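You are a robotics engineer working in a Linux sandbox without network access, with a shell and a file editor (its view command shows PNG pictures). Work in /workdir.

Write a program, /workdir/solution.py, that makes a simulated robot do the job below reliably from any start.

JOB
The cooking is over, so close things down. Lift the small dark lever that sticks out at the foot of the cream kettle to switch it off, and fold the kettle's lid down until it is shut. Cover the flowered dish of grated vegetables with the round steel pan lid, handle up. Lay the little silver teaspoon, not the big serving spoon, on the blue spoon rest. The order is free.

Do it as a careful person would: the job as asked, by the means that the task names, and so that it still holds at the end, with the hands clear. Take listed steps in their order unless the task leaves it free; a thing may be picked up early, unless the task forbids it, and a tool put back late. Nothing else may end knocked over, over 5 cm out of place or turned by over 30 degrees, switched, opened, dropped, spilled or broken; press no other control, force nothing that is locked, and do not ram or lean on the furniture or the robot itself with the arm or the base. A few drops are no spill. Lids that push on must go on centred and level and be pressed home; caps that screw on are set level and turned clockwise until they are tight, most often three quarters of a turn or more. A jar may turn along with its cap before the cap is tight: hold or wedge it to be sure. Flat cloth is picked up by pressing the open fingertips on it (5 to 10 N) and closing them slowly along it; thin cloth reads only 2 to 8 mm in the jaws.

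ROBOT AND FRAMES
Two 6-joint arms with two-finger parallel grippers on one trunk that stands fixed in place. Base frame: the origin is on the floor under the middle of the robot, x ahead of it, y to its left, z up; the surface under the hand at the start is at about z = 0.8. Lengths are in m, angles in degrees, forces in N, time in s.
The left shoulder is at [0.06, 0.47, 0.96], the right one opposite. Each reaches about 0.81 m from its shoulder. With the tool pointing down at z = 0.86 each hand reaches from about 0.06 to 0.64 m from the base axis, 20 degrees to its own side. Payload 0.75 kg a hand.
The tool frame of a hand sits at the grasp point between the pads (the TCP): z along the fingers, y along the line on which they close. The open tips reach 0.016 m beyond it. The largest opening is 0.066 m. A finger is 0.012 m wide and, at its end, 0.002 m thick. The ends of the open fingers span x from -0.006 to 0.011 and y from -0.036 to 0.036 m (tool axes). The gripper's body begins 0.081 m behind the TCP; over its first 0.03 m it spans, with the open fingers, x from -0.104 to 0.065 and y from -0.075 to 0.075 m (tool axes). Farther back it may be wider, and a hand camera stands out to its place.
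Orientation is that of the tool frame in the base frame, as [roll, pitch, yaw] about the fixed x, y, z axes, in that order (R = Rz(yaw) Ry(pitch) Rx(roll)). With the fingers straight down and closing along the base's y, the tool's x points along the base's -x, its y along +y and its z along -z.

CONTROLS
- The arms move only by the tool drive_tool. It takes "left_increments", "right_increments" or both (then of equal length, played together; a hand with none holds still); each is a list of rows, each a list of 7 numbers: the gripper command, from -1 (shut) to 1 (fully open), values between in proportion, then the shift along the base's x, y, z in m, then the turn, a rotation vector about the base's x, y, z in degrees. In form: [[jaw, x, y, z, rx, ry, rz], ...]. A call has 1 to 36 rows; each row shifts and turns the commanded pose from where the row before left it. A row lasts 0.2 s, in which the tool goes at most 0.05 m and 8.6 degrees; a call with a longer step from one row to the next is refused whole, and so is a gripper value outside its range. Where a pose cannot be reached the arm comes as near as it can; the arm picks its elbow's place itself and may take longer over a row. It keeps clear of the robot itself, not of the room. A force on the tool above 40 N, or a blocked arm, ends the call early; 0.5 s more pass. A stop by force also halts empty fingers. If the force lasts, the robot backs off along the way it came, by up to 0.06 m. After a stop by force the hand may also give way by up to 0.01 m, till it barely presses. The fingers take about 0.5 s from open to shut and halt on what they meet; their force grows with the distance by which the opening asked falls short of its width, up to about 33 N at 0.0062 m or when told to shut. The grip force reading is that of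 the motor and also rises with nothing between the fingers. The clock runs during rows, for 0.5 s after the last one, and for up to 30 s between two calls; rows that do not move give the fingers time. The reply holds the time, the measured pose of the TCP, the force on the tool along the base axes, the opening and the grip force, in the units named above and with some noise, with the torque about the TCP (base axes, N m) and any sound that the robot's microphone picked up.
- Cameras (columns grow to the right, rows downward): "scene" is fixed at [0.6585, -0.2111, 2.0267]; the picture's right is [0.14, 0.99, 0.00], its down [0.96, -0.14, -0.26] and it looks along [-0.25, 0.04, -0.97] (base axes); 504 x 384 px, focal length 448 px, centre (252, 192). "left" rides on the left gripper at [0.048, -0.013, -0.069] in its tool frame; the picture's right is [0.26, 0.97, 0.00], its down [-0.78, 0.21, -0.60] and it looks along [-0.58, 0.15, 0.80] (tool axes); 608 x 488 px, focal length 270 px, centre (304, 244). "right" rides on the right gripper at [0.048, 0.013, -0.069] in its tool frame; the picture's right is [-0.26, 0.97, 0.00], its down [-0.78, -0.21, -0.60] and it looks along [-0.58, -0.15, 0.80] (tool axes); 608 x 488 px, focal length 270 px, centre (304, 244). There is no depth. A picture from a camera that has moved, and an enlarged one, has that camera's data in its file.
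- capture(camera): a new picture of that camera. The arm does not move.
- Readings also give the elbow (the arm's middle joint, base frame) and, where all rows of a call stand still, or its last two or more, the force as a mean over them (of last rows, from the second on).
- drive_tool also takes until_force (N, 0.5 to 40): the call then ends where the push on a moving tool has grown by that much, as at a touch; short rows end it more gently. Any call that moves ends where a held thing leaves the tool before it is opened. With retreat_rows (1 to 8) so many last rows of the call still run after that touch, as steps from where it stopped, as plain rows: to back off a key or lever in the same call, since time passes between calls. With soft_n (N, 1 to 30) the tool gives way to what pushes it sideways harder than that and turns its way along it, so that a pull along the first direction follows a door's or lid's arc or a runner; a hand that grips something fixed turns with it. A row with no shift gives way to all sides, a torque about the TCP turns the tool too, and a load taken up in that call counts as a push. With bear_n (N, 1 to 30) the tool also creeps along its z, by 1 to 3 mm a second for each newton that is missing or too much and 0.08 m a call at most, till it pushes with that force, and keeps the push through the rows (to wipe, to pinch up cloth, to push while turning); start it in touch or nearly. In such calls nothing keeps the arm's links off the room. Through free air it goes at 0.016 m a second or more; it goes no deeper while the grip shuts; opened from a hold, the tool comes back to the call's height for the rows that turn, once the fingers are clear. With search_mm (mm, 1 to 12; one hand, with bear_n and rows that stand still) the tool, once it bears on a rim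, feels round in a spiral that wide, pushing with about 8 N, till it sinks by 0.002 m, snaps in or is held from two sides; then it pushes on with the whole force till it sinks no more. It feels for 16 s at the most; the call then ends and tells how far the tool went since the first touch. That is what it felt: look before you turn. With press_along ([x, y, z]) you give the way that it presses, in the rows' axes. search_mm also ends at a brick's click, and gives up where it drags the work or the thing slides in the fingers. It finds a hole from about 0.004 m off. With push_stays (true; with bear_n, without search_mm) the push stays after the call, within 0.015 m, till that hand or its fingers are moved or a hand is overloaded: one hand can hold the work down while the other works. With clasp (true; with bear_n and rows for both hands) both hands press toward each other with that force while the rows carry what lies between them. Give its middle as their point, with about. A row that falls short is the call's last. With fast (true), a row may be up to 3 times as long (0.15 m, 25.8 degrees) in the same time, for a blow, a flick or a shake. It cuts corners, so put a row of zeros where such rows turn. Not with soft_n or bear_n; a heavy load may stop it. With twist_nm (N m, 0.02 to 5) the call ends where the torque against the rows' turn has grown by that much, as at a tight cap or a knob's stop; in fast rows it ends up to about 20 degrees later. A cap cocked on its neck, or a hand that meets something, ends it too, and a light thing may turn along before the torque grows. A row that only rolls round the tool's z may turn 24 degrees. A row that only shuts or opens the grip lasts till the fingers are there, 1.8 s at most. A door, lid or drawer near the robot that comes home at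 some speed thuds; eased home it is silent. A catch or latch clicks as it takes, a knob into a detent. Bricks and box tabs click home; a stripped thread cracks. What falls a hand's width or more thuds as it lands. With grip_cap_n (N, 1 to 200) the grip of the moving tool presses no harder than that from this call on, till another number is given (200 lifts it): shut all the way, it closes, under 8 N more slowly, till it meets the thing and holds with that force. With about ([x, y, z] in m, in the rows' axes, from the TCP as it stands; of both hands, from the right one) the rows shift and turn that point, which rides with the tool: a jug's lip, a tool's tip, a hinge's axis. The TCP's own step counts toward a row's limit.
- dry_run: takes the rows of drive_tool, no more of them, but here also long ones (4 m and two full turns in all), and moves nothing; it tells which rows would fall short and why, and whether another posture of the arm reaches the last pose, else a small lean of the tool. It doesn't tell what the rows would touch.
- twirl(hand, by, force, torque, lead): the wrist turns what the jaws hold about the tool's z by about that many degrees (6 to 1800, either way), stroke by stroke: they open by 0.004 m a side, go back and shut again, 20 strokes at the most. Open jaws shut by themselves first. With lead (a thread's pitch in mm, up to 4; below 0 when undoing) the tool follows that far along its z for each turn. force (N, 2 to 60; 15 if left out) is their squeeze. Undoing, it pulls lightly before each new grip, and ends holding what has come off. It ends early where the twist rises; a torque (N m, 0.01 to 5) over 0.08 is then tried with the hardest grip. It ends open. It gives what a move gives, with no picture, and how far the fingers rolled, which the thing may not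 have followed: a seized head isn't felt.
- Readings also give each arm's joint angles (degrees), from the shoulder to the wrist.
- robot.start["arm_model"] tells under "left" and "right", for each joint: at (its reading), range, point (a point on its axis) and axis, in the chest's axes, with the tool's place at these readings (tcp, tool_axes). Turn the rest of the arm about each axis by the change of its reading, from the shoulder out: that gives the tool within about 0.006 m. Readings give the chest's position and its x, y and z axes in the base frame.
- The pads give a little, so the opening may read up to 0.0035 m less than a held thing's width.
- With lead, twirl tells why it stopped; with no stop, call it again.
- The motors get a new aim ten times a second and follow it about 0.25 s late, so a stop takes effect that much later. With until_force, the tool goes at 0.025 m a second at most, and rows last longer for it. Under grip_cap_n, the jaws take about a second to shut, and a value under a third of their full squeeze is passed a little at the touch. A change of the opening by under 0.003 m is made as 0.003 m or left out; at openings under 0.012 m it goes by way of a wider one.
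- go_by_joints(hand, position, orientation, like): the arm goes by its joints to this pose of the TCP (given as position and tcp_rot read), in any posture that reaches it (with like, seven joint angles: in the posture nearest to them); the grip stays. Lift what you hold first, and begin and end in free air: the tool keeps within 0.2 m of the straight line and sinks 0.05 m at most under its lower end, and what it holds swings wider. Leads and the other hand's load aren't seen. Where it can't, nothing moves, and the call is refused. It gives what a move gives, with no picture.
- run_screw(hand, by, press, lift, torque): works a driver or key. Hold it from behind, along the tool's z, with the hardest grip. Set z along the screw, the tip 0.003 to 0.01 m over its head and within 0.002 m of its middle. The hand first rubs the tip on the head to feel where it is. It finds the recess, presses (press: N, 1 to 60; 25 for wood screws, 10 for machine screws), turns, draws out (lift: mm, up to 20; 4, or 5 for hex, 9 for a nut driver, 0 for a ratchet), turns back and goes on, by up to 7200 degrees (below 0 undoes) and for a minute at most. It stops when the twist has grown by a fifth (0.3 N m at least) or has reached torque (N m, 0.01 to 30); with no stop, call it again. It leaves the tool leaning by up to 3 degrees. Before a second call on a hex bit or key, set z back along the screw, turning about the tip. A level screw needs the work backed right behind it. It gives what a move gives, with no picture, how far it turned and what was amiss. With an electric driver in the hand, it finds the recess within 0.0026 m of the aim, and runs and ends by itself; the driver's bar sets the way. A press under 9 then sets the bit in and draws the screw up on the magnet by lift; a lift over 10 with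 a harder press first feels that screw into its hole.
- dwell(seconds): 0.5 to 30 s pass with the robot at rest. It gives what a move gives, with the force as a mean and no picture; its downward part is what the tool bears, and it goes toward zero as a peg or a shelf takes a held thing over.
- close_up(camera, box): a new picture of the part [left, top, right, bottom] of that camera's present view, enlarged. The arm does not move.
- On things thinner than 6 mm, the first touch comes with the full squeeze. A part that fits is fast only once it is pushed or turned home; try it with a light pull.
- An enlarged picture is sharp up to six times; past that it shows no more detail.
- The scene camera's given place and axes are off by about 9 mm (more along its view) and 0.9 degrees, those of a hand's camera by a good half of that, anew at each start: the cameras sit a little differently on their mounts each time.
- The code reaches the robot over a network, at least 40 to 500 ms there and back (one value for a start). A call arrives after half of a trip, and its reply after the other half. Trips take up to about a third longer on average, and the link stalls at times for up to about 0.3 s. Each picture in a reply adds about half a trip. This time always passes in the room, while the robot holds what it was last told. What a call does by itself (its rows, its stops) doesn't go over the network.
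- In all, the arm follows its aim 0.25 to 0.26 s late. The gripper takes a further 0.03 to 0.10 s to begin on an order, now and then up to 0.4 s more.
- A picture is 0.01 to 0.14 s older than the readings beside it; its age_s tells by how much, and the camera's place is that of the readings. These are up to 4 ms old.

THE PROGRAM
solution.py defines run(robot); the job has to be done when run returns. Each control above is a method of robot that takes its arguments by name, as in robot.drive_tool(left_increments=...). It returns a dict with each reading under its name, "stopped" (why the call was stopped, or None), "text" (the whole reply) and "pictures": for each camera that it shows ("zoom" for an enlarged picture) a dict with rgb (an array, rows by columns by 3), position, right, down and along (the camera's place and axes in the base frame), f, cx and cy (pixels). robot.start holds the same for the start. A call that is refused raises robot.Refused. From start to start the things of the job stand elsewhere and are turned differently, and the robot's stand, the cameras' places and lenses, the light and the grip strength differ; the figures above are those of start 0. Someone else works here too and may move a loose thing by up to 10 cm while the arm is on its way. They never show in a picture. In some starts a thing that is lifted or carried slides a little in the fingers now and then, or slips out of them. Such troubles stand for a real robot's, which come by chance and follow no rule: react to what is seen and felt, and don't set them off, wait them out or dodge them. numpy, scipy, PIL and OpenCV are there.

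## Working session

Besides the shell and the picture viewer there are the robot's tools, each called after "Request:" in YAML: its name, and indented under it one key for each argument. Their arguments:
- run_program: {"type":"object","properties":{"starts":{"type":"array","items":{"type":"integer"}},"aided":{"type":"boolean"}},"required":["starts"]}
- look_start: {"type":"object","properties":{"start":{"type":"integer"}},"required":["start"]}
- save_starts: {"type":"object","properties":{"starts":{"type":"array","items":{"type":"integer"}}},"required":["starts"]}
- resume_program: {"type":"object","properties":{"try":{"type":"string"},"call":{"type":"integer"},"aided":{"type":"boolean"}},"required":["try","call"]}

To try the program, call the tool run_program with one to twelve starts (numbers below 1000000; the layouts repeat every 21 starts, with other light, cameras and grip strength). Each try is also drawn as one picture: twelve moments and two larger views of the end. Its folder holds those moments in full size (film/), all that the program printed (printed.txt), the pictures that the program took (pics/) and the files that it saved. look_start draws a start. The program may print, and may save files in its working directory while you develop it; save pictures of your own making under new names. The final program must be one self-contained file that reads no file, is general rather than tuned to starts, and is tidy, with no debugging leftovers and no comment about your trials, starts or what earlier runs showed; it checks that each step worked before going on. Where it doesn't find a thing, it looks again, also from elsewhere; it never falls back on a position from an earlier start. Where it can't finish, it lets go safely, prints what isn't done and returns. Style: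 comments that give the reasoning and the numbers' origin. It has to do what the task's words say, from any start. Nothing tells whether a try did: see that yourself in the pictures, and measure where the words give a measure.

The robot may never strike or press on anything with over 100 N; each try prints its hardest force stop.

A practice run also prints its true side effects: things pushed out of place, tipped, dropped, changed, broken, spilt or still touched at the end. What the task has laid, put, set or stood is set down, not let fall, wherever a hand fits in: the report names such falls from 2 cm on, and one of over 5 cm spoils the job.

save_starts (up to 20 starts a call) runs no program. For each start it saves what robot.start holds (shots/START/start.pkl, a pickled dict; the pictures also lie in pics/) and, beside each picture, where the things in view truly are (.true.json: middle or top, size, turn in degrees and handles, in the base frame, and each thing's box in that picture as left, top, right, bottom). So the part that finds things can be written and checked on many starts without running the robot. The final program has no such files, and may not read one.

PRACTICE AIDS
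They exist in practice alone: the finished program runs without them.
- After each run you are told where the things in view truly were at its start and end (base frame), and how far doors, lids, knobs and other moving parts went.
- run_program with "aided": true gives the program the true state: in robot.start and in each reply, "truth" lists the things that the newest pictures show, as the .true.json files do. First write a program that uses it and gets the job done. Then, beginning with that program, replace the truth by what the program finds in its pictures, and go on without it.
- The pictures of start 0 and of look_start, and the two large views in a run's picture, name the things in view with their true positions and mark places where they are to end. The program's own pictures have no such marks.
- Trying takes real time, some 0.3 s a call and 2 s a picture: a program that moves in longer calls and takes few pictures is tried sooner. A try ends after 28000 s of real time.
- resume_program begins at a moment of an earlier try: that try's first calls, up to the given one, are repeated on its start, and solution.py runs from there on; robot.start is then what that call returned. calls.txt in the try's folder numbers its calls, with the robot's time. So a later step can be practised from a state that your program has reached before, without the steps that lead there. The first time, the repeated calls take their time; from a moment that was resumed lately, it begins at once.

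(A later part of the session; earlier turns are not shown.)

View /workdir/tmp/sc0.png

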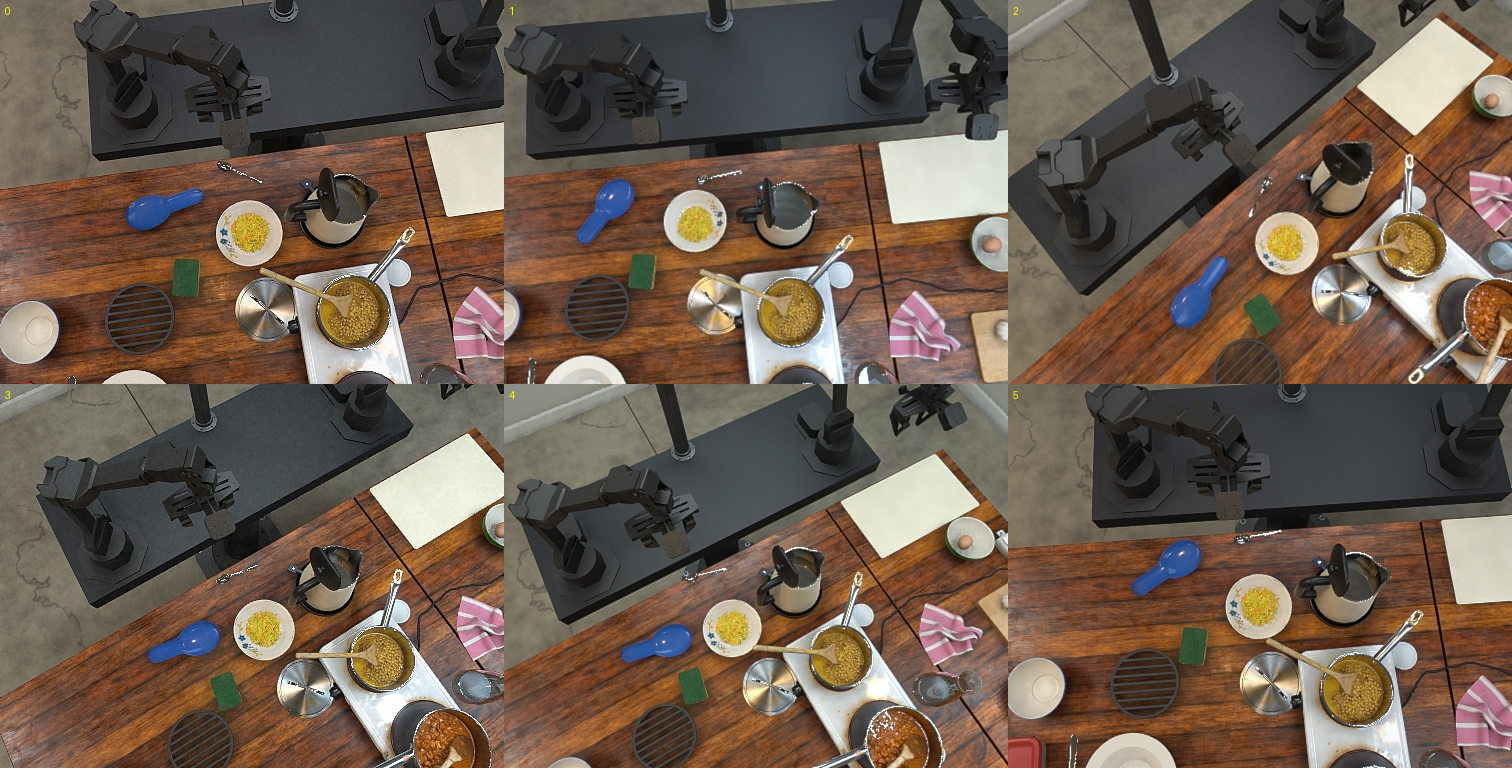

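View /workdir/tmp/sc6.png

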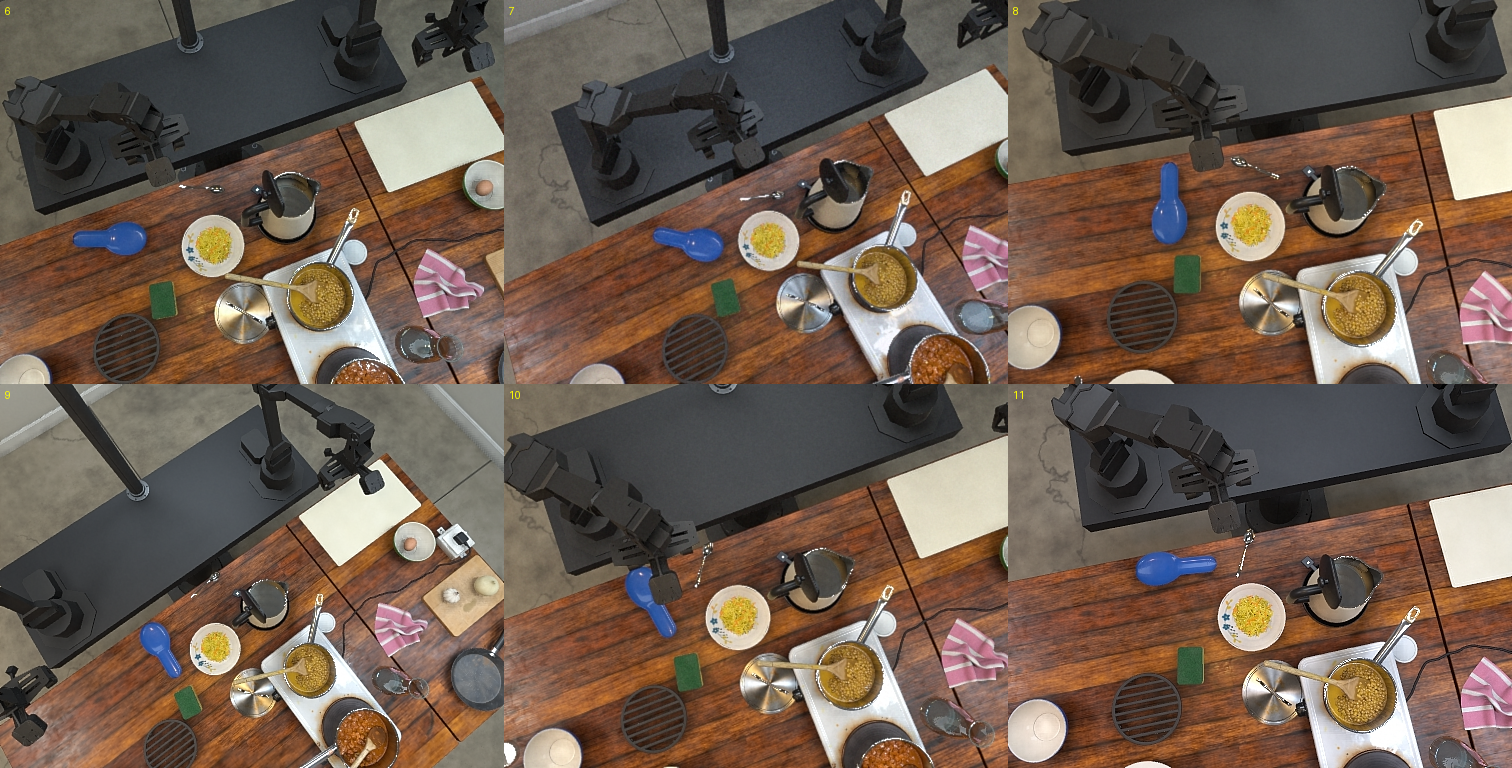

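```bash
cd /workdir; mkdir -p dev; cat > dev/explib.py <<'E'
import numpy as np, pickle, time
from scipy.spatial.transform import Rotation as Rot
np.set_printoptions(precision=4, suppress=True, linewidth=160)
def rpy(a): return Rot.from_euler('xyz', a, degrees=True).as_matrix()
def tool(az, tilt, roll=0.):
    # fingers lean 'tilt' from straight down toward azimuth az
    return (Rot.from_euler('z',az,degrees=True)*Rot.from_euler('y',180-tilt,degrees=True)*Rot.from_euler('z',roll,degrees=True)).as_matrix()
class Arm:
    def __init__(s, robot, side='right'):
        s.r=robot; s.side=side; s.last=robot.start; s.jaw=1.
        s.p=np.array(s.last[side+'_position']); s.R=rpy(s.last[side+'_tcp_rot']); s.log=[]
    @property
    def pos(s): return np.array(s.last[s.side+'_position'])
    @property
    def rot(s): return rpy(s.last[s.side+'_tcp_rot'])
    def rows(s,p,R,step=0.04,dstep=7.5):
        d=np.array(p)-s.p; w=Rot.from_matrix(R@s.R.T).as_rotvec(degrees=True)
        n=max(1,int(np.ceil(max(np.linalg.norm(d)/step,np.linalg.norm(w)/dstep))))
        return [[s.jaw,*(d/n),*(w/n)] for _ in range(n)]
    def drive(s,rows,**k):
        s.last=s.r.drive_tool(**{s.side+'_increments':[[float(v) for v in r] for r in rows]},**k)
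        return s.last
    def go(s,p,R=None,step=0.04,hold=1,**k):
        R=s.R if R is None else R
        rows=s.rows(p,R,step)+[[s.jaw,0,0,0,0,0,0]]*hold
        while rows:
            s.drive(rows[:36],**k); rows=rows[36:]
        s.p=np.array(p,float); s.R=R
        s.show()
    def show(s):
        L=s.last
        print('t',L['time'],'cmd',s.p,'err',(s.pos-s.p)*1000,'rerr',Rot.from_matrix(s.rot@s.R.T).as_rotvec(degrees=True).round(1),'F',L[s.side+'_contact_force'],'w',L[s.side+'_width'],L[s.side+'_finger_force'],'q',L[s.side+'_joint angles'],L['stopped'],list(L.get('pictures',{})))
def project(pic,P):
    d=np.asarray(P,float)-pic['position']
    z=d@pic['along']
    return np.stack([pic['cx']+pic['f']*(d@pic['right'])/z,pic['cy']+pic['f']*(d@pic['down'])/z],-1)
E
cat > dev/e1.py <<'E'
def run(robot):
    T={t['name']:t for t in robot.start['truth']}
    print(robot.start['truth'])
    sc=robot.start['pictures']['scene']
    out=[]
    for n,r in [('kettle',60),('steel pan lid',50),('teaspoon',42),('spoon rest',50),('flowered bowl',45)]:
        u,v=project(sc,T[n]['centre'])
        x=robot.close_up(camera='scene',box=[int(u-r),int(v-r*.76),int(u+r),int(v+r*.76)])
        print(n,x['text'],{k:(v if k!='rgb' else v.shape) for k,v in x['pictures']['zoom'].items()}); out.append(x)
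    a=Arm(robot)
    sw=np.array(T['kettle switch']['centre']); lid=np.array(T['steel pan lid']['centre'])
    a.go([0.28,-0.2,1.05],tool(30,10)); print(a.last['text']); out.append(a.last)
    a.go(sw+[-0.08,-0.06,0.12],tool(35,25)); out.append(a.last)
    a.go(sw+[-0.05,-0.035,0.05],tool(35,35)); out.append(a.last)
    a.go([0.3,-0.2,1.05],tool(50,40)); out.append(a.last)
    a.go([0.36,-0.15,1.12],tool(55,50)); out.append(a.last)
    a.go([0.42,-0.3,1.05],tool(25,20)); out.append(a.last)
    a.go([0.54,-0.27,0.98],tool(25,30)); out.append(a.last)
    a.go([0.6,-0.25,0.92],tool(25,35)); out.append(a.last)
    a.go([0.45,-0.33,1.0],tool(25,20)); out.append(a.last)
    a.go([0.35,-0.42,0.93],tool(10,0)); out.append(a.last)
    a.go([0.29,-0.2,0.9],tool(-33,0)); out.append(a.last)
    pickle.dump(out,open('out.pkl','wb'))
E
cat dev/explib.py dev/e1.py > solution.py
```

```text
(no output)
```

Request:
run_program:
  starts: [0]
  aided: true

```text
start 0: the program ran to its end; ended at 21 s after 16 calls; force stops 0; side effects: none; picture: runs/004_start0/film.png
truly, at the start (base frame, m): kettle switch middle [0.344, -0.025, 0.829], turned to 14.0 degrees (shut 0.0, open 14.0); kettle lid middle [0.441, -0.023, 1.072], turned to 81.7 degrees (shut 0.0, open 82.0); steel pan lid middle [0.66, -0.182, 0.817], turned -90.0 degrees; flowered bowl middle [0.46, -0.2, 0.825], turned -90.0 degrees; teaspoon middle [0.281, -0.203, 0.807], turned -123.0 degrees; spoon rest middle [0.349, -0.418, 0.814], turned -77.0 degrees; place mat middle [0.362, 0.555, 0.803], turned -90.0 degrees; kettle middle [0.44, -0.002, 0.914], turned -90.0 degrees
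truly, at the end (base frame, m): kettle switch middle [0.344, -0.025, 0.829], turned to 14.0 degrees (shut 0.0, open 14.0); kettle lid middle [0.441, -0.023, 1.072], turned to 81.7 degrees (shut 0.0, open 82.0); steel pan lid middle [0.66, -0.182, 0.817], turned -90.0 degrees; flowered bowl middle [0.46, -0.2, 0.825], turned -90.0 degrees; teaspoon middle [0.281, -0.203, 0.807], turned -123.0 degrees; spoon rest middle [0.349, -0.418, 0.814], turned -77.0 degrees; kettle middle [0.44, -0.002, 0.914], turned -90.0 degrees; kettle base middle [0.44, 0.03, 0.811], turned -90.0 degrees; sponge middle [0.55, -0.38, 0.816]; place mat middle [0.362, 0.555, 0.803], turned -90.0 degrees; broad wooden spoon middle [0.639, -0.07, 0.973], turned -117.0 degrees; small plate knob middle [0.711, -0.126, 0.842], turned to -0.0 degrees (shut 0.0, open -250.0)
truly, parts that move: kettle switch turns from 0 (shut) to 14 (open) degrees: 14 at the start, 14 to 14 on the way, 14 at the end; kettle lid turns from 0 (shut) to 82 (open) degrees: 81.7 at the start, 81.7 to 81.7 on the way, 81.7 at the end; small plate knob turns from 0 (shut) to -250 (open) degrees: -0 at the start, -0 to -0 on the way, -0 at the end; large plate knob turns from 0 (shut) to -250 (open) degrees: -0 at the start, -0 to -0 on the way, -0 at the end
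0 cmd [ 0.28 -0.2   1.05] err [ 0.3 -3.  -6.1] rerr [-0.7  1.  -0.3] F [10.4, 11.4, 5.9] w 0.0659 0.0 q [52.4, -7.7, 0.0, 102.3, -3.5, 77.4, 23.3] None []
time: 3.0
left_position: [0.3008, 0.4702, 1.197]
left_tcp_rot: [-180.0, -0.4, 180.0]
left_contact_force: [-2.5, -0.5, -4.1]
left_moment: [0.06, -0.24, 0.05]
left_width: 0.0659
left_finger_force: 0.0
left_joint angles: [-0.1, -16.3, 0.0, 80.2, 0.0, 116.6, -0.1]
left_elbow: [0.033, 0.47, 1.2652]
right_position: [0.2803, -0.203, 1.0439]
right_tcp_rot: [-179.9, 8.8, -150.3]
right_contact_force: [10.4, 11.4, 5.9]
right_moment: [-0.28, 0.32, -0.08]
right_width: 0.0659
right_finger_force: 0.0
right_joint angles: [52.4, -7.7, 0.0, 102.3, -3.5, 77.4, 23.3]
right_elbow: [0.0719, -0.4549, 1.265]
right joints allow a turn about the tool's z of: [150.0, -190.0]
chest position: [0.0, -0.0, 0.9599]
chest axes: [[1.0, 0.0, 0.0], [0.0, 1.0, 0.0], [0.0, 0.0, 1.0]]
t 4.7 cmd [ 0.264 -0.085  0.949] err [-3.4 -2.   6.1] rerr [ 0.7  0.3 -0.1] F [2.0, 1.8, 7.9] w 0.0659 0.1 q [68.3, 4.4, 0.0, 108.9, -18.0, 46.5, 43.6] None []
t 6.2 cmd [ 0.294 -0.06   0.879] err [-1.1 -0.7  4.3] rerr [ 0.8 -0.   0.3] F [0.8, 3.6, 6.0] w 0.0659 0.0 q [67.8, 14.9, 0.0, 114.0, -43.3, 26.3, 67.8] None []
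t 8.3 cmd [ 0.3  -0.2   1.05] err [ -2.5  -0.4 -10.9] rerr [-0.7  1.6  0.6] F [-0.8, 1.9, -10.5] w 0.0659 0.0 q [47.1, -22.1, 0.0, 124.6, 4.4, 39.3, -5.7] None []
t 9.7 cmd [ 0.36 -0.15  1.12] err [-3.1 -2.5 -1.3] rerr [-0.   0.9  0.6] F [-11.2, -7.2, -7.7] w 0.0659 0.1 q [42.0, -13.8, 0.0, 107.0, 17.1, 39.4, -21.8] None []
t 11.8 cmd [ 0.42 -0.3   1.05] err [-4.8  0.5 -1.9] rerr [0.6 0.4 0.4] F [-12.4, -5.1, -7.7] w 0.0659 0.0 q [25.3, -6.1, 0.0, 101.6, 0.8, 64.7, -0.3] None []
t 13.4 cmd [ 0.54 -0.27  0.98] err [-8.2 -2.  -2.1] rerr [0.1 1.2 0.4] F [-13.5, -5.6, -0.8] w 0.0659 0.0 q [21.9, 13.3, 0.0, 93.2, 3.1, 44.6, -5.1] None []
t 14.9 cmd [ 0.6  -0.25  0.92] err [-7.3 -1.9 -5. ] rerr [0.3 1.  0.6] F [-15.0, -4.8, 1.2] w 0.0659 0.1 q [21.2, 26.9, 0.0, 86.8, 5.6, 32.4, -8.0] None []
t 16.8 cmd [ 0.45 -0.33  1.  ] err [ 1.4  2.5 -4.6] rerr [0.4 1.5 0.1] F [14.7, 6.0, 0.9] w 0.0659 0.1 q [18.6, 0.5, 0.0, 104.0, 3.6, 57.0, -8.0] None []
t 18.5 cmd [ 0.35 -0.42  0.93] err [ 2.6 -1.4 -1. ] rerr [0.4 0.5 0.2] F [14.6, 2.0, -2.4] w 0.0659 0.0 q [9.1, -5.5, 0.0, 122.4, 0.6, 63.6, -1.5] None []
t 20.6 cmd [ 0.29 -0.2   0.9 ] err [-3.5 -5.   5.1] rerr [-0.4 -0.4  0.1] F [-8.1, -11.2, -2.1] w 0.0659 0.1 q [49.8, 5.4, 0.0, 114.1, -0.5, 60.4, 83.0] None []
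```

```bash
cd /workdir; ls -R runs/004_start0; cut -c1-1500 runs/004_start0/printed.txt | head -30; cat runs/004_start0/calls.txt | cut -c1-200
```

```text
runs/004_start0:
calls.txt
film
film.png
out.pkl
pics
printed.txt
solution.py

runs/004_start0/film:
00_0s.png
01_0s.png
02_6s.png
03_6s.png
04_6s.png
05_12s.png
06_12s.png
07_17s.png
08_17s.png
09_17s.png
10_21s.png
11_21s.png

runs/004_start0/pics:
000_left.json
000_left.png
000_right.json
000_right.png
000_scene.json
000_scene.png
001_zoom.json
001_zoom.png
002_zoom.json
002_zoom.png
003_zoom.json
003_zoom.png
004_zoom.json
004_zoom.png
005_zoom.json
005_zoom.png
[{'name': 'kettle switch', 'centre': [0.344, -0.025, 0.829], 'handles': [[0.339, -0.028, 0.831]], 'moves': 'turns', 'axis': [0.5, -0.87, 0.0], 'pivot': [0.377, -0.006, 0.838], 'now': 14.0, 'shut_open': [0.0, 14.0]}, {'name': 'kettle lid', 'centre': [0.441, -0.023, 1.072], 'handles': [[0.44, -0.044, 1.092]], 'moves': 'turns', 'axis': [1.0, 0.0, 0.0], 'pivot': [0.44, -0.032, 1.015], 'now': 81.7, 'shut_open': [0.0, 82.0]}, {'name': 'steel pan lid', 'centre': [0.66, -0.182, 0.817], 'size': [0.164, 0.164, 0.035], 'yaw': -90.0, 'tilt': 0, 'foot_top_z': [0.8, 0.835], 'handles': [[0.66, -0.182, 0.831]]}, {'name': 'flowered bowl', 'centre': [0.46, -0.2, 0.825], 'size': [0.175, 0.172, 0.05], 'yaw': -90.0, 'tilt': 0, 'foot_top_z': [0.8, 0.85]}, {'name': 'teaspoon', 'centre': [0.281, -0.203, 0.807], 'size': [0.14, 0.029, 0.014], 'yaw': -123.0, 'tilt': 0, 'foot_top_z': [0.8, 0.814], 'handles': [[0.291, -0.187, 0.807]]}, {'name': 'spoon rest', 'centre': [0.349, -0.418, 0.814], 'size': [0.218, 0.095, 0.028], 'yaw': -77.0, 'tilt': 0, 'foot_top_z': [0.8, 0.828]}, {'name': 'place mat', 'centre': [0.362, 0.555, 0.803], 'size': [0.42, 0.25, 0.006], 'yaw': -90.0, 'tilt': 0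, 'foot_top_z': [0.8, 0.806]}, {'name': 'kettle', 'centre': [0.44, -0.002, 0.914], 'size': [0.219, 0.156, 0.196], 'yaw': -90.0, 'tilt': 0, 'foot_top_z': [0.816, 1.012], 'handles': [[0.44, -0.095, 0.929]]}]
kettle 4.20 times; it has an f, cx and cy of its own {'position': array([ 0.6585, -0.2111,  2.0267]), 'right': array([0.1401, 0.9901, 0.    ]), 'down': array([ 0.9573, -0.1355, -0.2552]), 'along': array([-0.2527,  0.0358, -0.9669]), 'f': 1882.4, 'cx': -37.8, 'cy': 118.5, 'age_s': 0.098, 'rgb': (384, 504, 3)}
steel pan lid 5.04 times; it has an f, cx and cy of its own {'position': array([ 0.6585, -0.2111,  2.0267]), 'right': array([0.1401, 0.9901, 0.    ]), 'down': array([ 0.9573, -0.1355, -0.2552]), 'along': array([-0.2527,  0.0358, -0.9669]), 'f': 2258.9, 'cx': 196.6, 'cy': -397.7, 'age_s': 0.092, 'rgb': (384, 504, 3)}
teaspoon 6.00 times; it has an f, cx and cy of its own {'position': array([ 0.6585, -0.2111,  2.0267]), 'right': array([0.1401, 0.9901, 0.    ]), 'down': array([ 0.9573, -0.1355, -0.2552]), 'along': array([-0.2527,  0.0358, -0.9669]), 'f': 2689.2, 'cx': 348.0, 'cy': 303.0, 'age_s': 0.1, 'rgb': (384, 504, 3)}
spoon rest 5.04 times; it has an f, cx and cy of its own {'position': array([ 0.6585, -0.2111,  2.0267]), 'right': array([0.1401, 0.9901, 0.    ]), 'down': array([ 0.9573, -0.1355, -0.2552]), 'along': array([-0.2527,  0.0358, -0.9669]), 'f': 2258.9, 'cx': 705.6, 'cy': 121.4, 'age_s': 0.084, 'rgb': (384, 504, 3)}
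flowered bowl 5.60 times; it has an f, cx and cy of its own {'position': array([ 0.6585, -0.2111,  2.0267]), 'right': array([0.1401, 0.9901, 0.    ]), 'down': array([ 0.9573, -0.1355, -0.2552]), 'along': array([-0.2527,  0.0358, -0.9669]), 'f': 2509.9, 'cx': 291.2, 'cy': -43.2, 'age_s': 0.082, 'rgb': (384, 504, 3)}
t 3.0 cmd [ 0.28 -0.2   1.05] err [ 0.3 -3.  -6.1] rerr [-0.7  1.  -0.3] F [10.4, 11.4, 5.9] w 0.0659 0.0 q [52.4, -7.7, 0.0, 102.3, -3.5, 77.4, 23.3] None []
time: 3.0
left_position: [0.3008, 0.4702, 1.197]
left_tcp_rot: [-180.0, -0.4, 180.0]
left_contact_force: [-2.5, -0.5, -4.1]
left_moment: [0.06, -0.24, 0.05]
left_width: 0.0659
left_finger_force: 0.0
left_joint angles: [-0.1, -16.3, 0.0, 80.2, 0.0, 116.6, -0.1]
left_elbow: [0.033, 0.47, 1.2652]
right_position: [0.2803, -0.203, 1.0439]
right_tcp_rot: [-179.9, 8.8, -150.3]
right_contact_force: [10.4, 11.4, 5.9]
right_moment: [-0.28, 0.32, -0.08]
right_width: 0.0659
right_finger_force: 0.0
right_joint angles: [52.4, -7.7, 0.0, 102.3, -3.5, 77.4, 23.3]
right_elbow: [0.0719, -0.4549, 1.265]
right joints allow a turn about the tool's z of: [150.0, -190.0]
chest position: [0.0, -0.0, 0.9599]
chest axes: [[1.0, 0.0, 0.0], [0.0, 1.0, 0.0], [0.0, 0.0, 1.0]]
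t 4.7 cmd [ 0.264 -0.085  0.949] err [-3.4 -2.   6.1] rerr [ 0.7  0.3 -0.1] F [2.0, 1.8, 7.9] w 0.0659 0.1 q [68.3, 4.4, 0.0, 108.9, -18.0, 46.5, 43.6] None []
t 6.2 cmd [ 0.294 -0.06   0.879] err [-1.1 -0.7  4.3] rerr [ 0.8 -0.   0.3] F [0.8, 3.6, 6.0] w 0.0659 0.0 q [67.8, 14.9, 0.0, 114.0, -43.3, 26.3, 67.8] None []
t 8.3 cmd [ 0.3  -0.2   1.05] err [ -2.5  -0.4 -10.9] rerr [-0.7  1.6  0.6] F [-0.8, 1.9, -10.5] w 0.0659 0.0 q [47.1, -22.1, 0.0, 124.6, 4.4, 39.3, -5.7] None []
1 0.1 s close_up
2 0.4 s close_up
3 0.6 s close_up
4 0.9 s close_up
5 1.1 s close_up
6 3.0 s drive_tool
7 4.7 s drive_tool
8 6.2 s drive_tool
9 8.3 s drive_tool
10 9.7 s drive_tool
11 11.8 s drive_tool
12 13.4 s drive_tool
13 14.9 s drive_tool
14 16.8 s drive_tool
15 18.5 s drive_tool
16 20.6 s drive_tool
```

View /workdir/runs/004_start0/film.png

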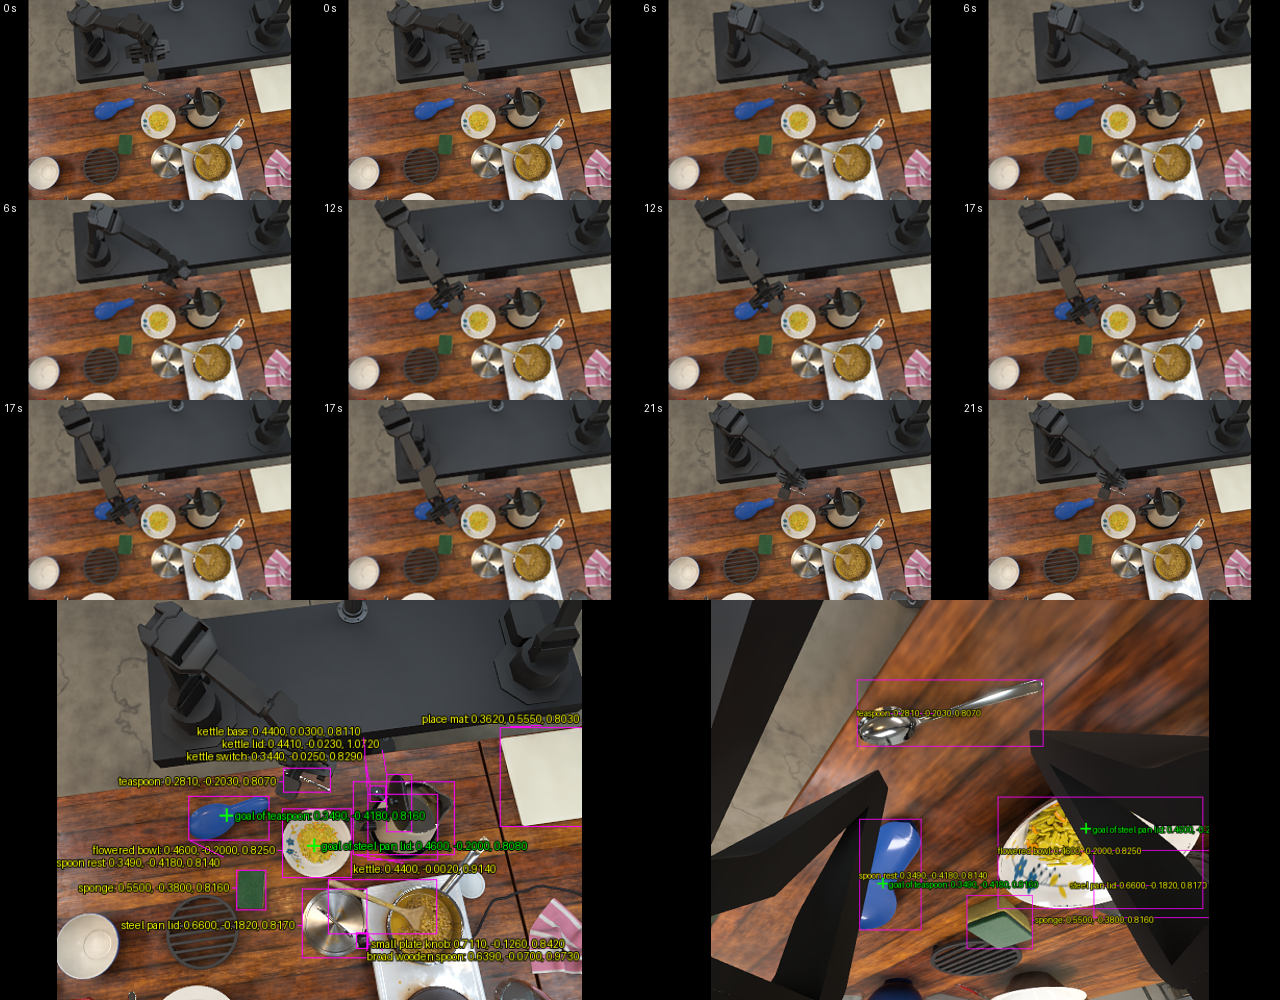

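```bash
cd /workdir; cat > dev/mont.py <<'E'
import sys
from PIL import Image, ImageDraw
out,cols,scale=sys.argv[1],int(sys.argv[2]),float(sys.argv[3]); fs=sys.argv[4:]
ims=[Image.open(f).convert('RGB') for f in fs]
ims=[i.resize((int(i.width*scale),int(i.height*scale)),Image.LANCZOS) if scale!=1 else i for i in ims]
w=max(i.width for i in ims); h=max(i.height for i in ims)
W=Image.new('RGB',(w*cols,h*((len(ims)+cols-1)//cols)))
for k,(i,f) in enumerate(zip(ims,fs)):
    ImageDraw.Draw(i).text((4,4),'/'.join(f.split('/')[-3::2]),fill='yellow'); W.paste(i,(w*(k%cols),h*(k//cols)))
W.save(out)
E
python3 dev/mont.py tmp/m.png 3 1 runs/004_start0/pics/*zoom.png
cat > dev/e2.py <<'E'
def run(robot):
    T={t['name']:t for t in robot.start['truth']}
    out=[]
    a=Arm(robot)
    def cap(scene=False):
        x=robot.capture(camera='right'); x['cmd']=(a.p,a.R); out.append(x)
        if scene:
            sc=robot.start['pictures']['scene']; u,v=project(sc,a.pos); r=50
            x=robot.close_up(camera='scene',box=[int(u-r),int(v-r*.76),int(u+r),int(v+r*.76)]); out.append(x)
    sw=np.array(T['kettle switch']['centre']); lid=np.array(T['steel pan lid']['centre'])
    a.go([0.28,-0.2,1.05],tool(30,10)); cap(); print(out[-1]['text'], out[-1].keys())
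    a.go(sw+[-0.08,-0.06,0.12],tool(35,25)); cap()
    a.go(sw+[-0.05,-0.035,0.05],tool(35,35)); cap()
    a.go(sw+[-0.055,-0.035,0.01],tool(35,50)); cap(True)
    a.go(sw+[-0.055,-0.035,0.06],tool(35,40))
    a.go(sw+[-0.06,0.03,0.02],tool(0,30)); cap()
    a.go(sw+[-0.06,0.0,0.08],tool(20,30))
    a.go([0.3,-0.2,1.05],tool(50,60)); cap()
    a.go([0.36,-0.15,1.12],tool(55,50)); cap()
    a.go([0.42,-0.3,1.05],tool(25,20)); cap()
    a.go([0.54,-0.27,0.98],tool(25,30)); cap()
    a.go([0.6,-0.25,0.92],tool(25,35)); cap()
    a.go([0.6,-0.25,0.87],tool(25,45)); cap(True)
    a.go([0.45,-0.33,1.0],tool(25,20))
    a.go([0.35,-0.42,0.93],tool(10,0)); cap()
    a.go([0.29,-0.2,0.9],tool(-33,0)); 
    a.go([0.29,-0.2,0.85],tool(-33,0)); cap()
    a.jaw=-1; a.go(a.p,hold=4); cap()
    pickle.dump(out,open('out.pkl','wb'))
E
cat dev/explib.py dev/e2.py > solution.py
```

```text
(no output)
```

View /workdir/tmp/m.png

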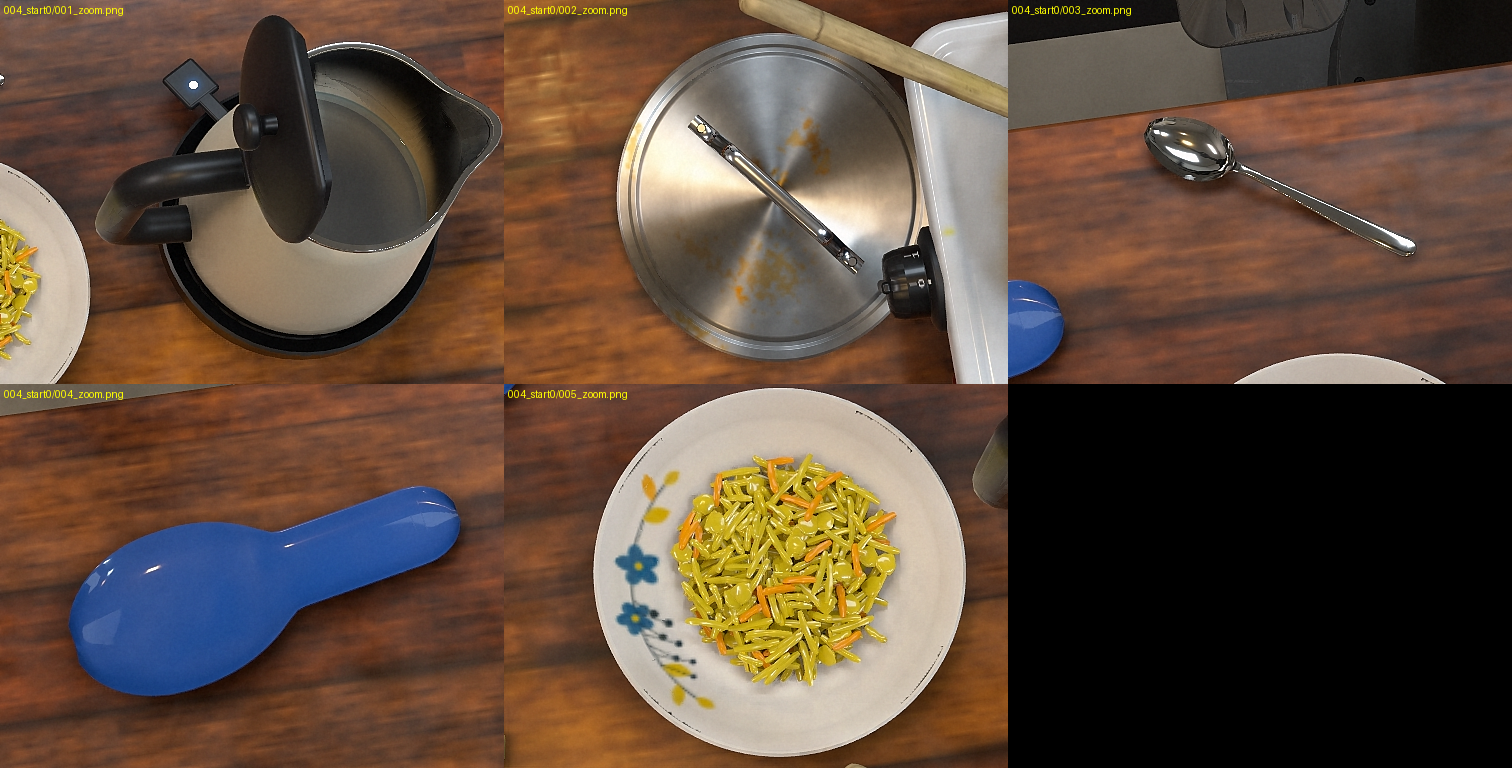

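Request:
run_program:
  starts: [0]
  aided: true

```text
start 0: the program ran to its end; ended at 35 s after 34 calls; force stops 0; side effects: none; picture: runs/005_start0/film.png
truly, at the start (base frame, m): kettle switch middle [0.344, -0.025, 0.829], turned to 14.0 degrees (shut 0.0, open 14.0); kettle lid middle [0.441, -0.023, 1.072], turned to 81.7 degrees (shut 0.0, open 82.0); steel pan lid middle [0.66, -0.182, 0.817], turned -90.0 degrees; flowered bowl middle [0.46, -0.2, 0.825], turned -90.0 degrees; teaspoon middle [0.281, -0.203, 0.807], turned -123.0 degrees; spoon rest middle [0.349, -0.418, 0.814], turned -77.0 degrees; place mat middle [0.362, 0.555, 0.803], turned -90.0 degrees; kettle middle [0.44, -0.002, 0.914], turned -90.0 degrees
truly, at the end (base frame, m): kettle switch middle [0.344, -0.025, 0.829], turned to 14.0 degrees (shut 0.0, open 14.0); kettle lid middle [0.441, -0.023, 1.072], turned to 81.7 degrees (shut 0.0, open 82.0); steel pan lid middle [0.66, -0.182, 0.817], turned -90.0 degrees; flowered bowl middle [0.46, -0.2, 0.825], turned -90.0 degrees; teaspoon middle [0.281, -0.203, 0.807], turned -123.0 degrees; spoon rest middle [0.349, -0.418, 0.814], turned -77.0 degrees; kettle middle [0.44, -0.002, 0.914], turned -90.0 degrees; kettle base middle [0.44, 0.03, 0.811], turned -90.0 degrees; sponge middle [0.55, -0.38, 0.816]; place mat middle [0.362, 0.555, 0.803], turned -90.0 degrees; broad wooden spoon middle [0.639, -0.07, 0.973], turned -117.0 degrees; small plate knob middle [0.711, -0.126, 0.842], turned to -0.0 degrees (shut 0.0, open -250.0)
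truly, parts that move: kettle switch turns from 0 (shut) to 14 (open) degrees: 14 at the start, 14 to 14 on the way, 14 at the end; kettle lid turns from 0 (shut) to 82 (open) degrees: 81.7 at the start, 81.7 to 81.7 on the way, 81.7 at the end; small plate knob turns from 0 (shut) to -250 (open) degrees: -0 at the start, -0 to -0 on the way, -0 at the end; large plate knob turns from 0 (shut) to -250 (open) degrees: -0 at the start, -0 to -0 on the way, -0 at the end
2] rerr [ 0.7 -0.   0. ] F [2.1, 3.6, 5.9] w 0.0659 0.1 q [67.7, 15.0, 0.0, 113.8, -43.0, 26.6, 67.7] None []
t 7.4 cmd [ 0.289 -0.06   0.839] err [-1.5 -1.2  4.1] rerr [0.7 0.1 0.5] F [1.6, 3.9, 5.6] w 0.0659 0.0 q [72.0, 21.3, 0.0, 124.2, -108.5, 28.4, 136.5] None []
t 9.2 cmd [ 0.289 -0.06   0.889] err [ -4.8  -8.1 -15. ] rerr [-1.6  1.   0.6] F [-0.2, -1.6, -9.5] w 0.0659 0.1 q [69.8, 14.7, 0.0, 118.2, -57.3, 25.1, 82.3] None []
t 11.0 cmd [0.284 0.005 0.849] err [-1.3 -5.  -3.4] rerr [-0.3 -0.2  0.5] F [-4.9, -18.6, 1.9] w 0.0659 0.1 q [75.4, 36.2, 0.0, 83.4, -35.2, 57.5, 93.4] None []
t 12.7 cmd [ 0.284 -0.025  0.909] err [ -3.   -4.3 -13.9] rerr [-1.4  0.5 -0.1] F [4.5, 17.6, -2.9] w 0.0659 0.1 q [72.6, 22.2, 0.0, 96.9, -32.3, 48.0, 71.6] None []
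t 15.2 cmd [ 0.3  -0.2   1.05] err [ 1.   0.  -6.4] rerr [-0.4  1.1  0.7] F [10.0, 9.1, 3.3] w 0.0659 0.1 q [45.8, -28.2, 0.0, 138.9, 23.5, 11.4, -25.3] None []
t 16.9 cmd [ 0.36 -0.15  1.12] err [-2.4  0.2 -1.2] rerr [0.4 0.7 0.6] F [-10.1, -7.9, -9.2] w 0.0659 0.0 q [42.3, -13.5, 0.0, 107.0, 17.1, 38.8, -21.7] None []
t 19.3 cmd [ 0.42 -0.3   1.05] err [-3.7 -2.9  0.9] rerr [0.6 0.5 0.6] F [-13.0, -5.1, -8.9] w 0.0659 0.0 q [24.6, -6.1, 0.0, 101.0, 1.1, 65.4, -1.2] None []
t 21.2 cmd [ 0.54 -0.27  0.98] err [-5.9 -2.5 -1.6] rerr [0.3 0.9 0.3] F [-15.6, -5.1, -2.0] w 0.0659 0.0 q [21.7, 13.6, 0.0, 92.8, 3.4, 44.5, -5.3] None []
t 22.9 cmd [ 0.6  -0.25  0.92] err [-5.7 -0.5 -3.6] rerr [0.1 1.1 0.5] F [-13.9, -5.4, 1.4] w 0.0659 0.1 q [21.4, 27.2, 0.0, 85.9, 5.2, 33.0, -7.5] None []
t 24.4 cmd [ 0.6  -0.25  0.87] err [-2.   1.3  1.5] rerr [0.3 0.4 0.7] F [3.5, 0.7, 5.8] w 0.0659 0.2 q [21.1, 29.6, 0.0, 96.8, 21.5, 9.7, -24.2] None []
t 26.9 cmd [ 0.45 -0.33  1.  ] err [ -2.6  -1.6 -12.5] rerr [0.1 1.7 0.3] F [7.7, 3.3, -4.1] w 0.0659 0.1 q [18.2, 0.2, 0.0, 105.9, 3.7, 55.8, -8.6] None []
t 28.6 cmd [ 0.35 -0.42  0.93] err [-0.6  0.  -1.5] rerr [ 0.7  0.6 -0. ] F [14.1, 2.5, -1.0] w 0.0659 0.1 q [9.3, -5.9, 0.0, 122.9, 0.8, 63.6, -1.1] None []
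t 30.9 cmd [ 0.29 -0.2   0.9 ] err [-4.1 -6.6  1. ] rerr [-0.5 -0.  -0.1] F [-8.1, -11.0, 0.5] w 0.0659 0.0 q [49.6, 5.8, 0.0, 114.6, -0.4, 60.0, 82.8] None []
t 32.1 cmd [ 0.29 -0.2   0.85] err [ 0.5 -0.6  6.5] rerr [ 0.3 -0.7 -0.1] F [1.8, 2.9, 6.4] w 0.0659 0.0 q [49.6, 11.3, 0.0, 117.1, -0.4, 51.0, 82.8] None []
t 34.4 cmd [ 0.29 -0.2   0.85] err [ 0.6 -1.1  5.2] rerr [-0.  -0.8 -0.1] F [2.8, 1.7, 5.8] w 0.0 25.6 q [49.7, 11.4, 0.0, 117.2, -0.8, 50.8, 83.2] None []
```

```bash
cd /workdir; ls runs/005_start0/pics/*.png; F=($(ls runs/005_start0/pics/*.png | tail -n +4)); python3 dev/mont.py tmp/m.png 3 1 ${F[@]:0:6};  python3 dev/mont.py tmp/m2.png 3 1 ${F[@]:6:6};  python3 dev/mont.py tmp/m3.png 2 1 ${F[@]:12:6}
```

```text
runs/005_start0/pics/000_left.png
runs/005_start0/pics/000_right.png
runs/005_start0/pics/000_scene.png
runs/005_start0/pics/002_right.png
runs/005_start0/pics/004_right.png
runs/005_start0/pics/007_right.png
runs/005_start0/pics/009_right.png
runs/005_start0/pics/010_zoom.png
runs/005_start0/pics/014_right.png
runs/005_start0/pics/017_right.png
runs/005_start0/pics/020_right.png
runs/005_start0/pics/022_right.png
runs/005_start0/pics/024_right.png
runs/005_start0/pics/027_right.png
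runs/005_start0/pics/029_right.png
runs/005_start0/pics/030_zoom.png
runs/005_start0/pics/034_right.png
runs/005_start0/pics/037_right.png
runs/005_start0/pics/040_right.png
```

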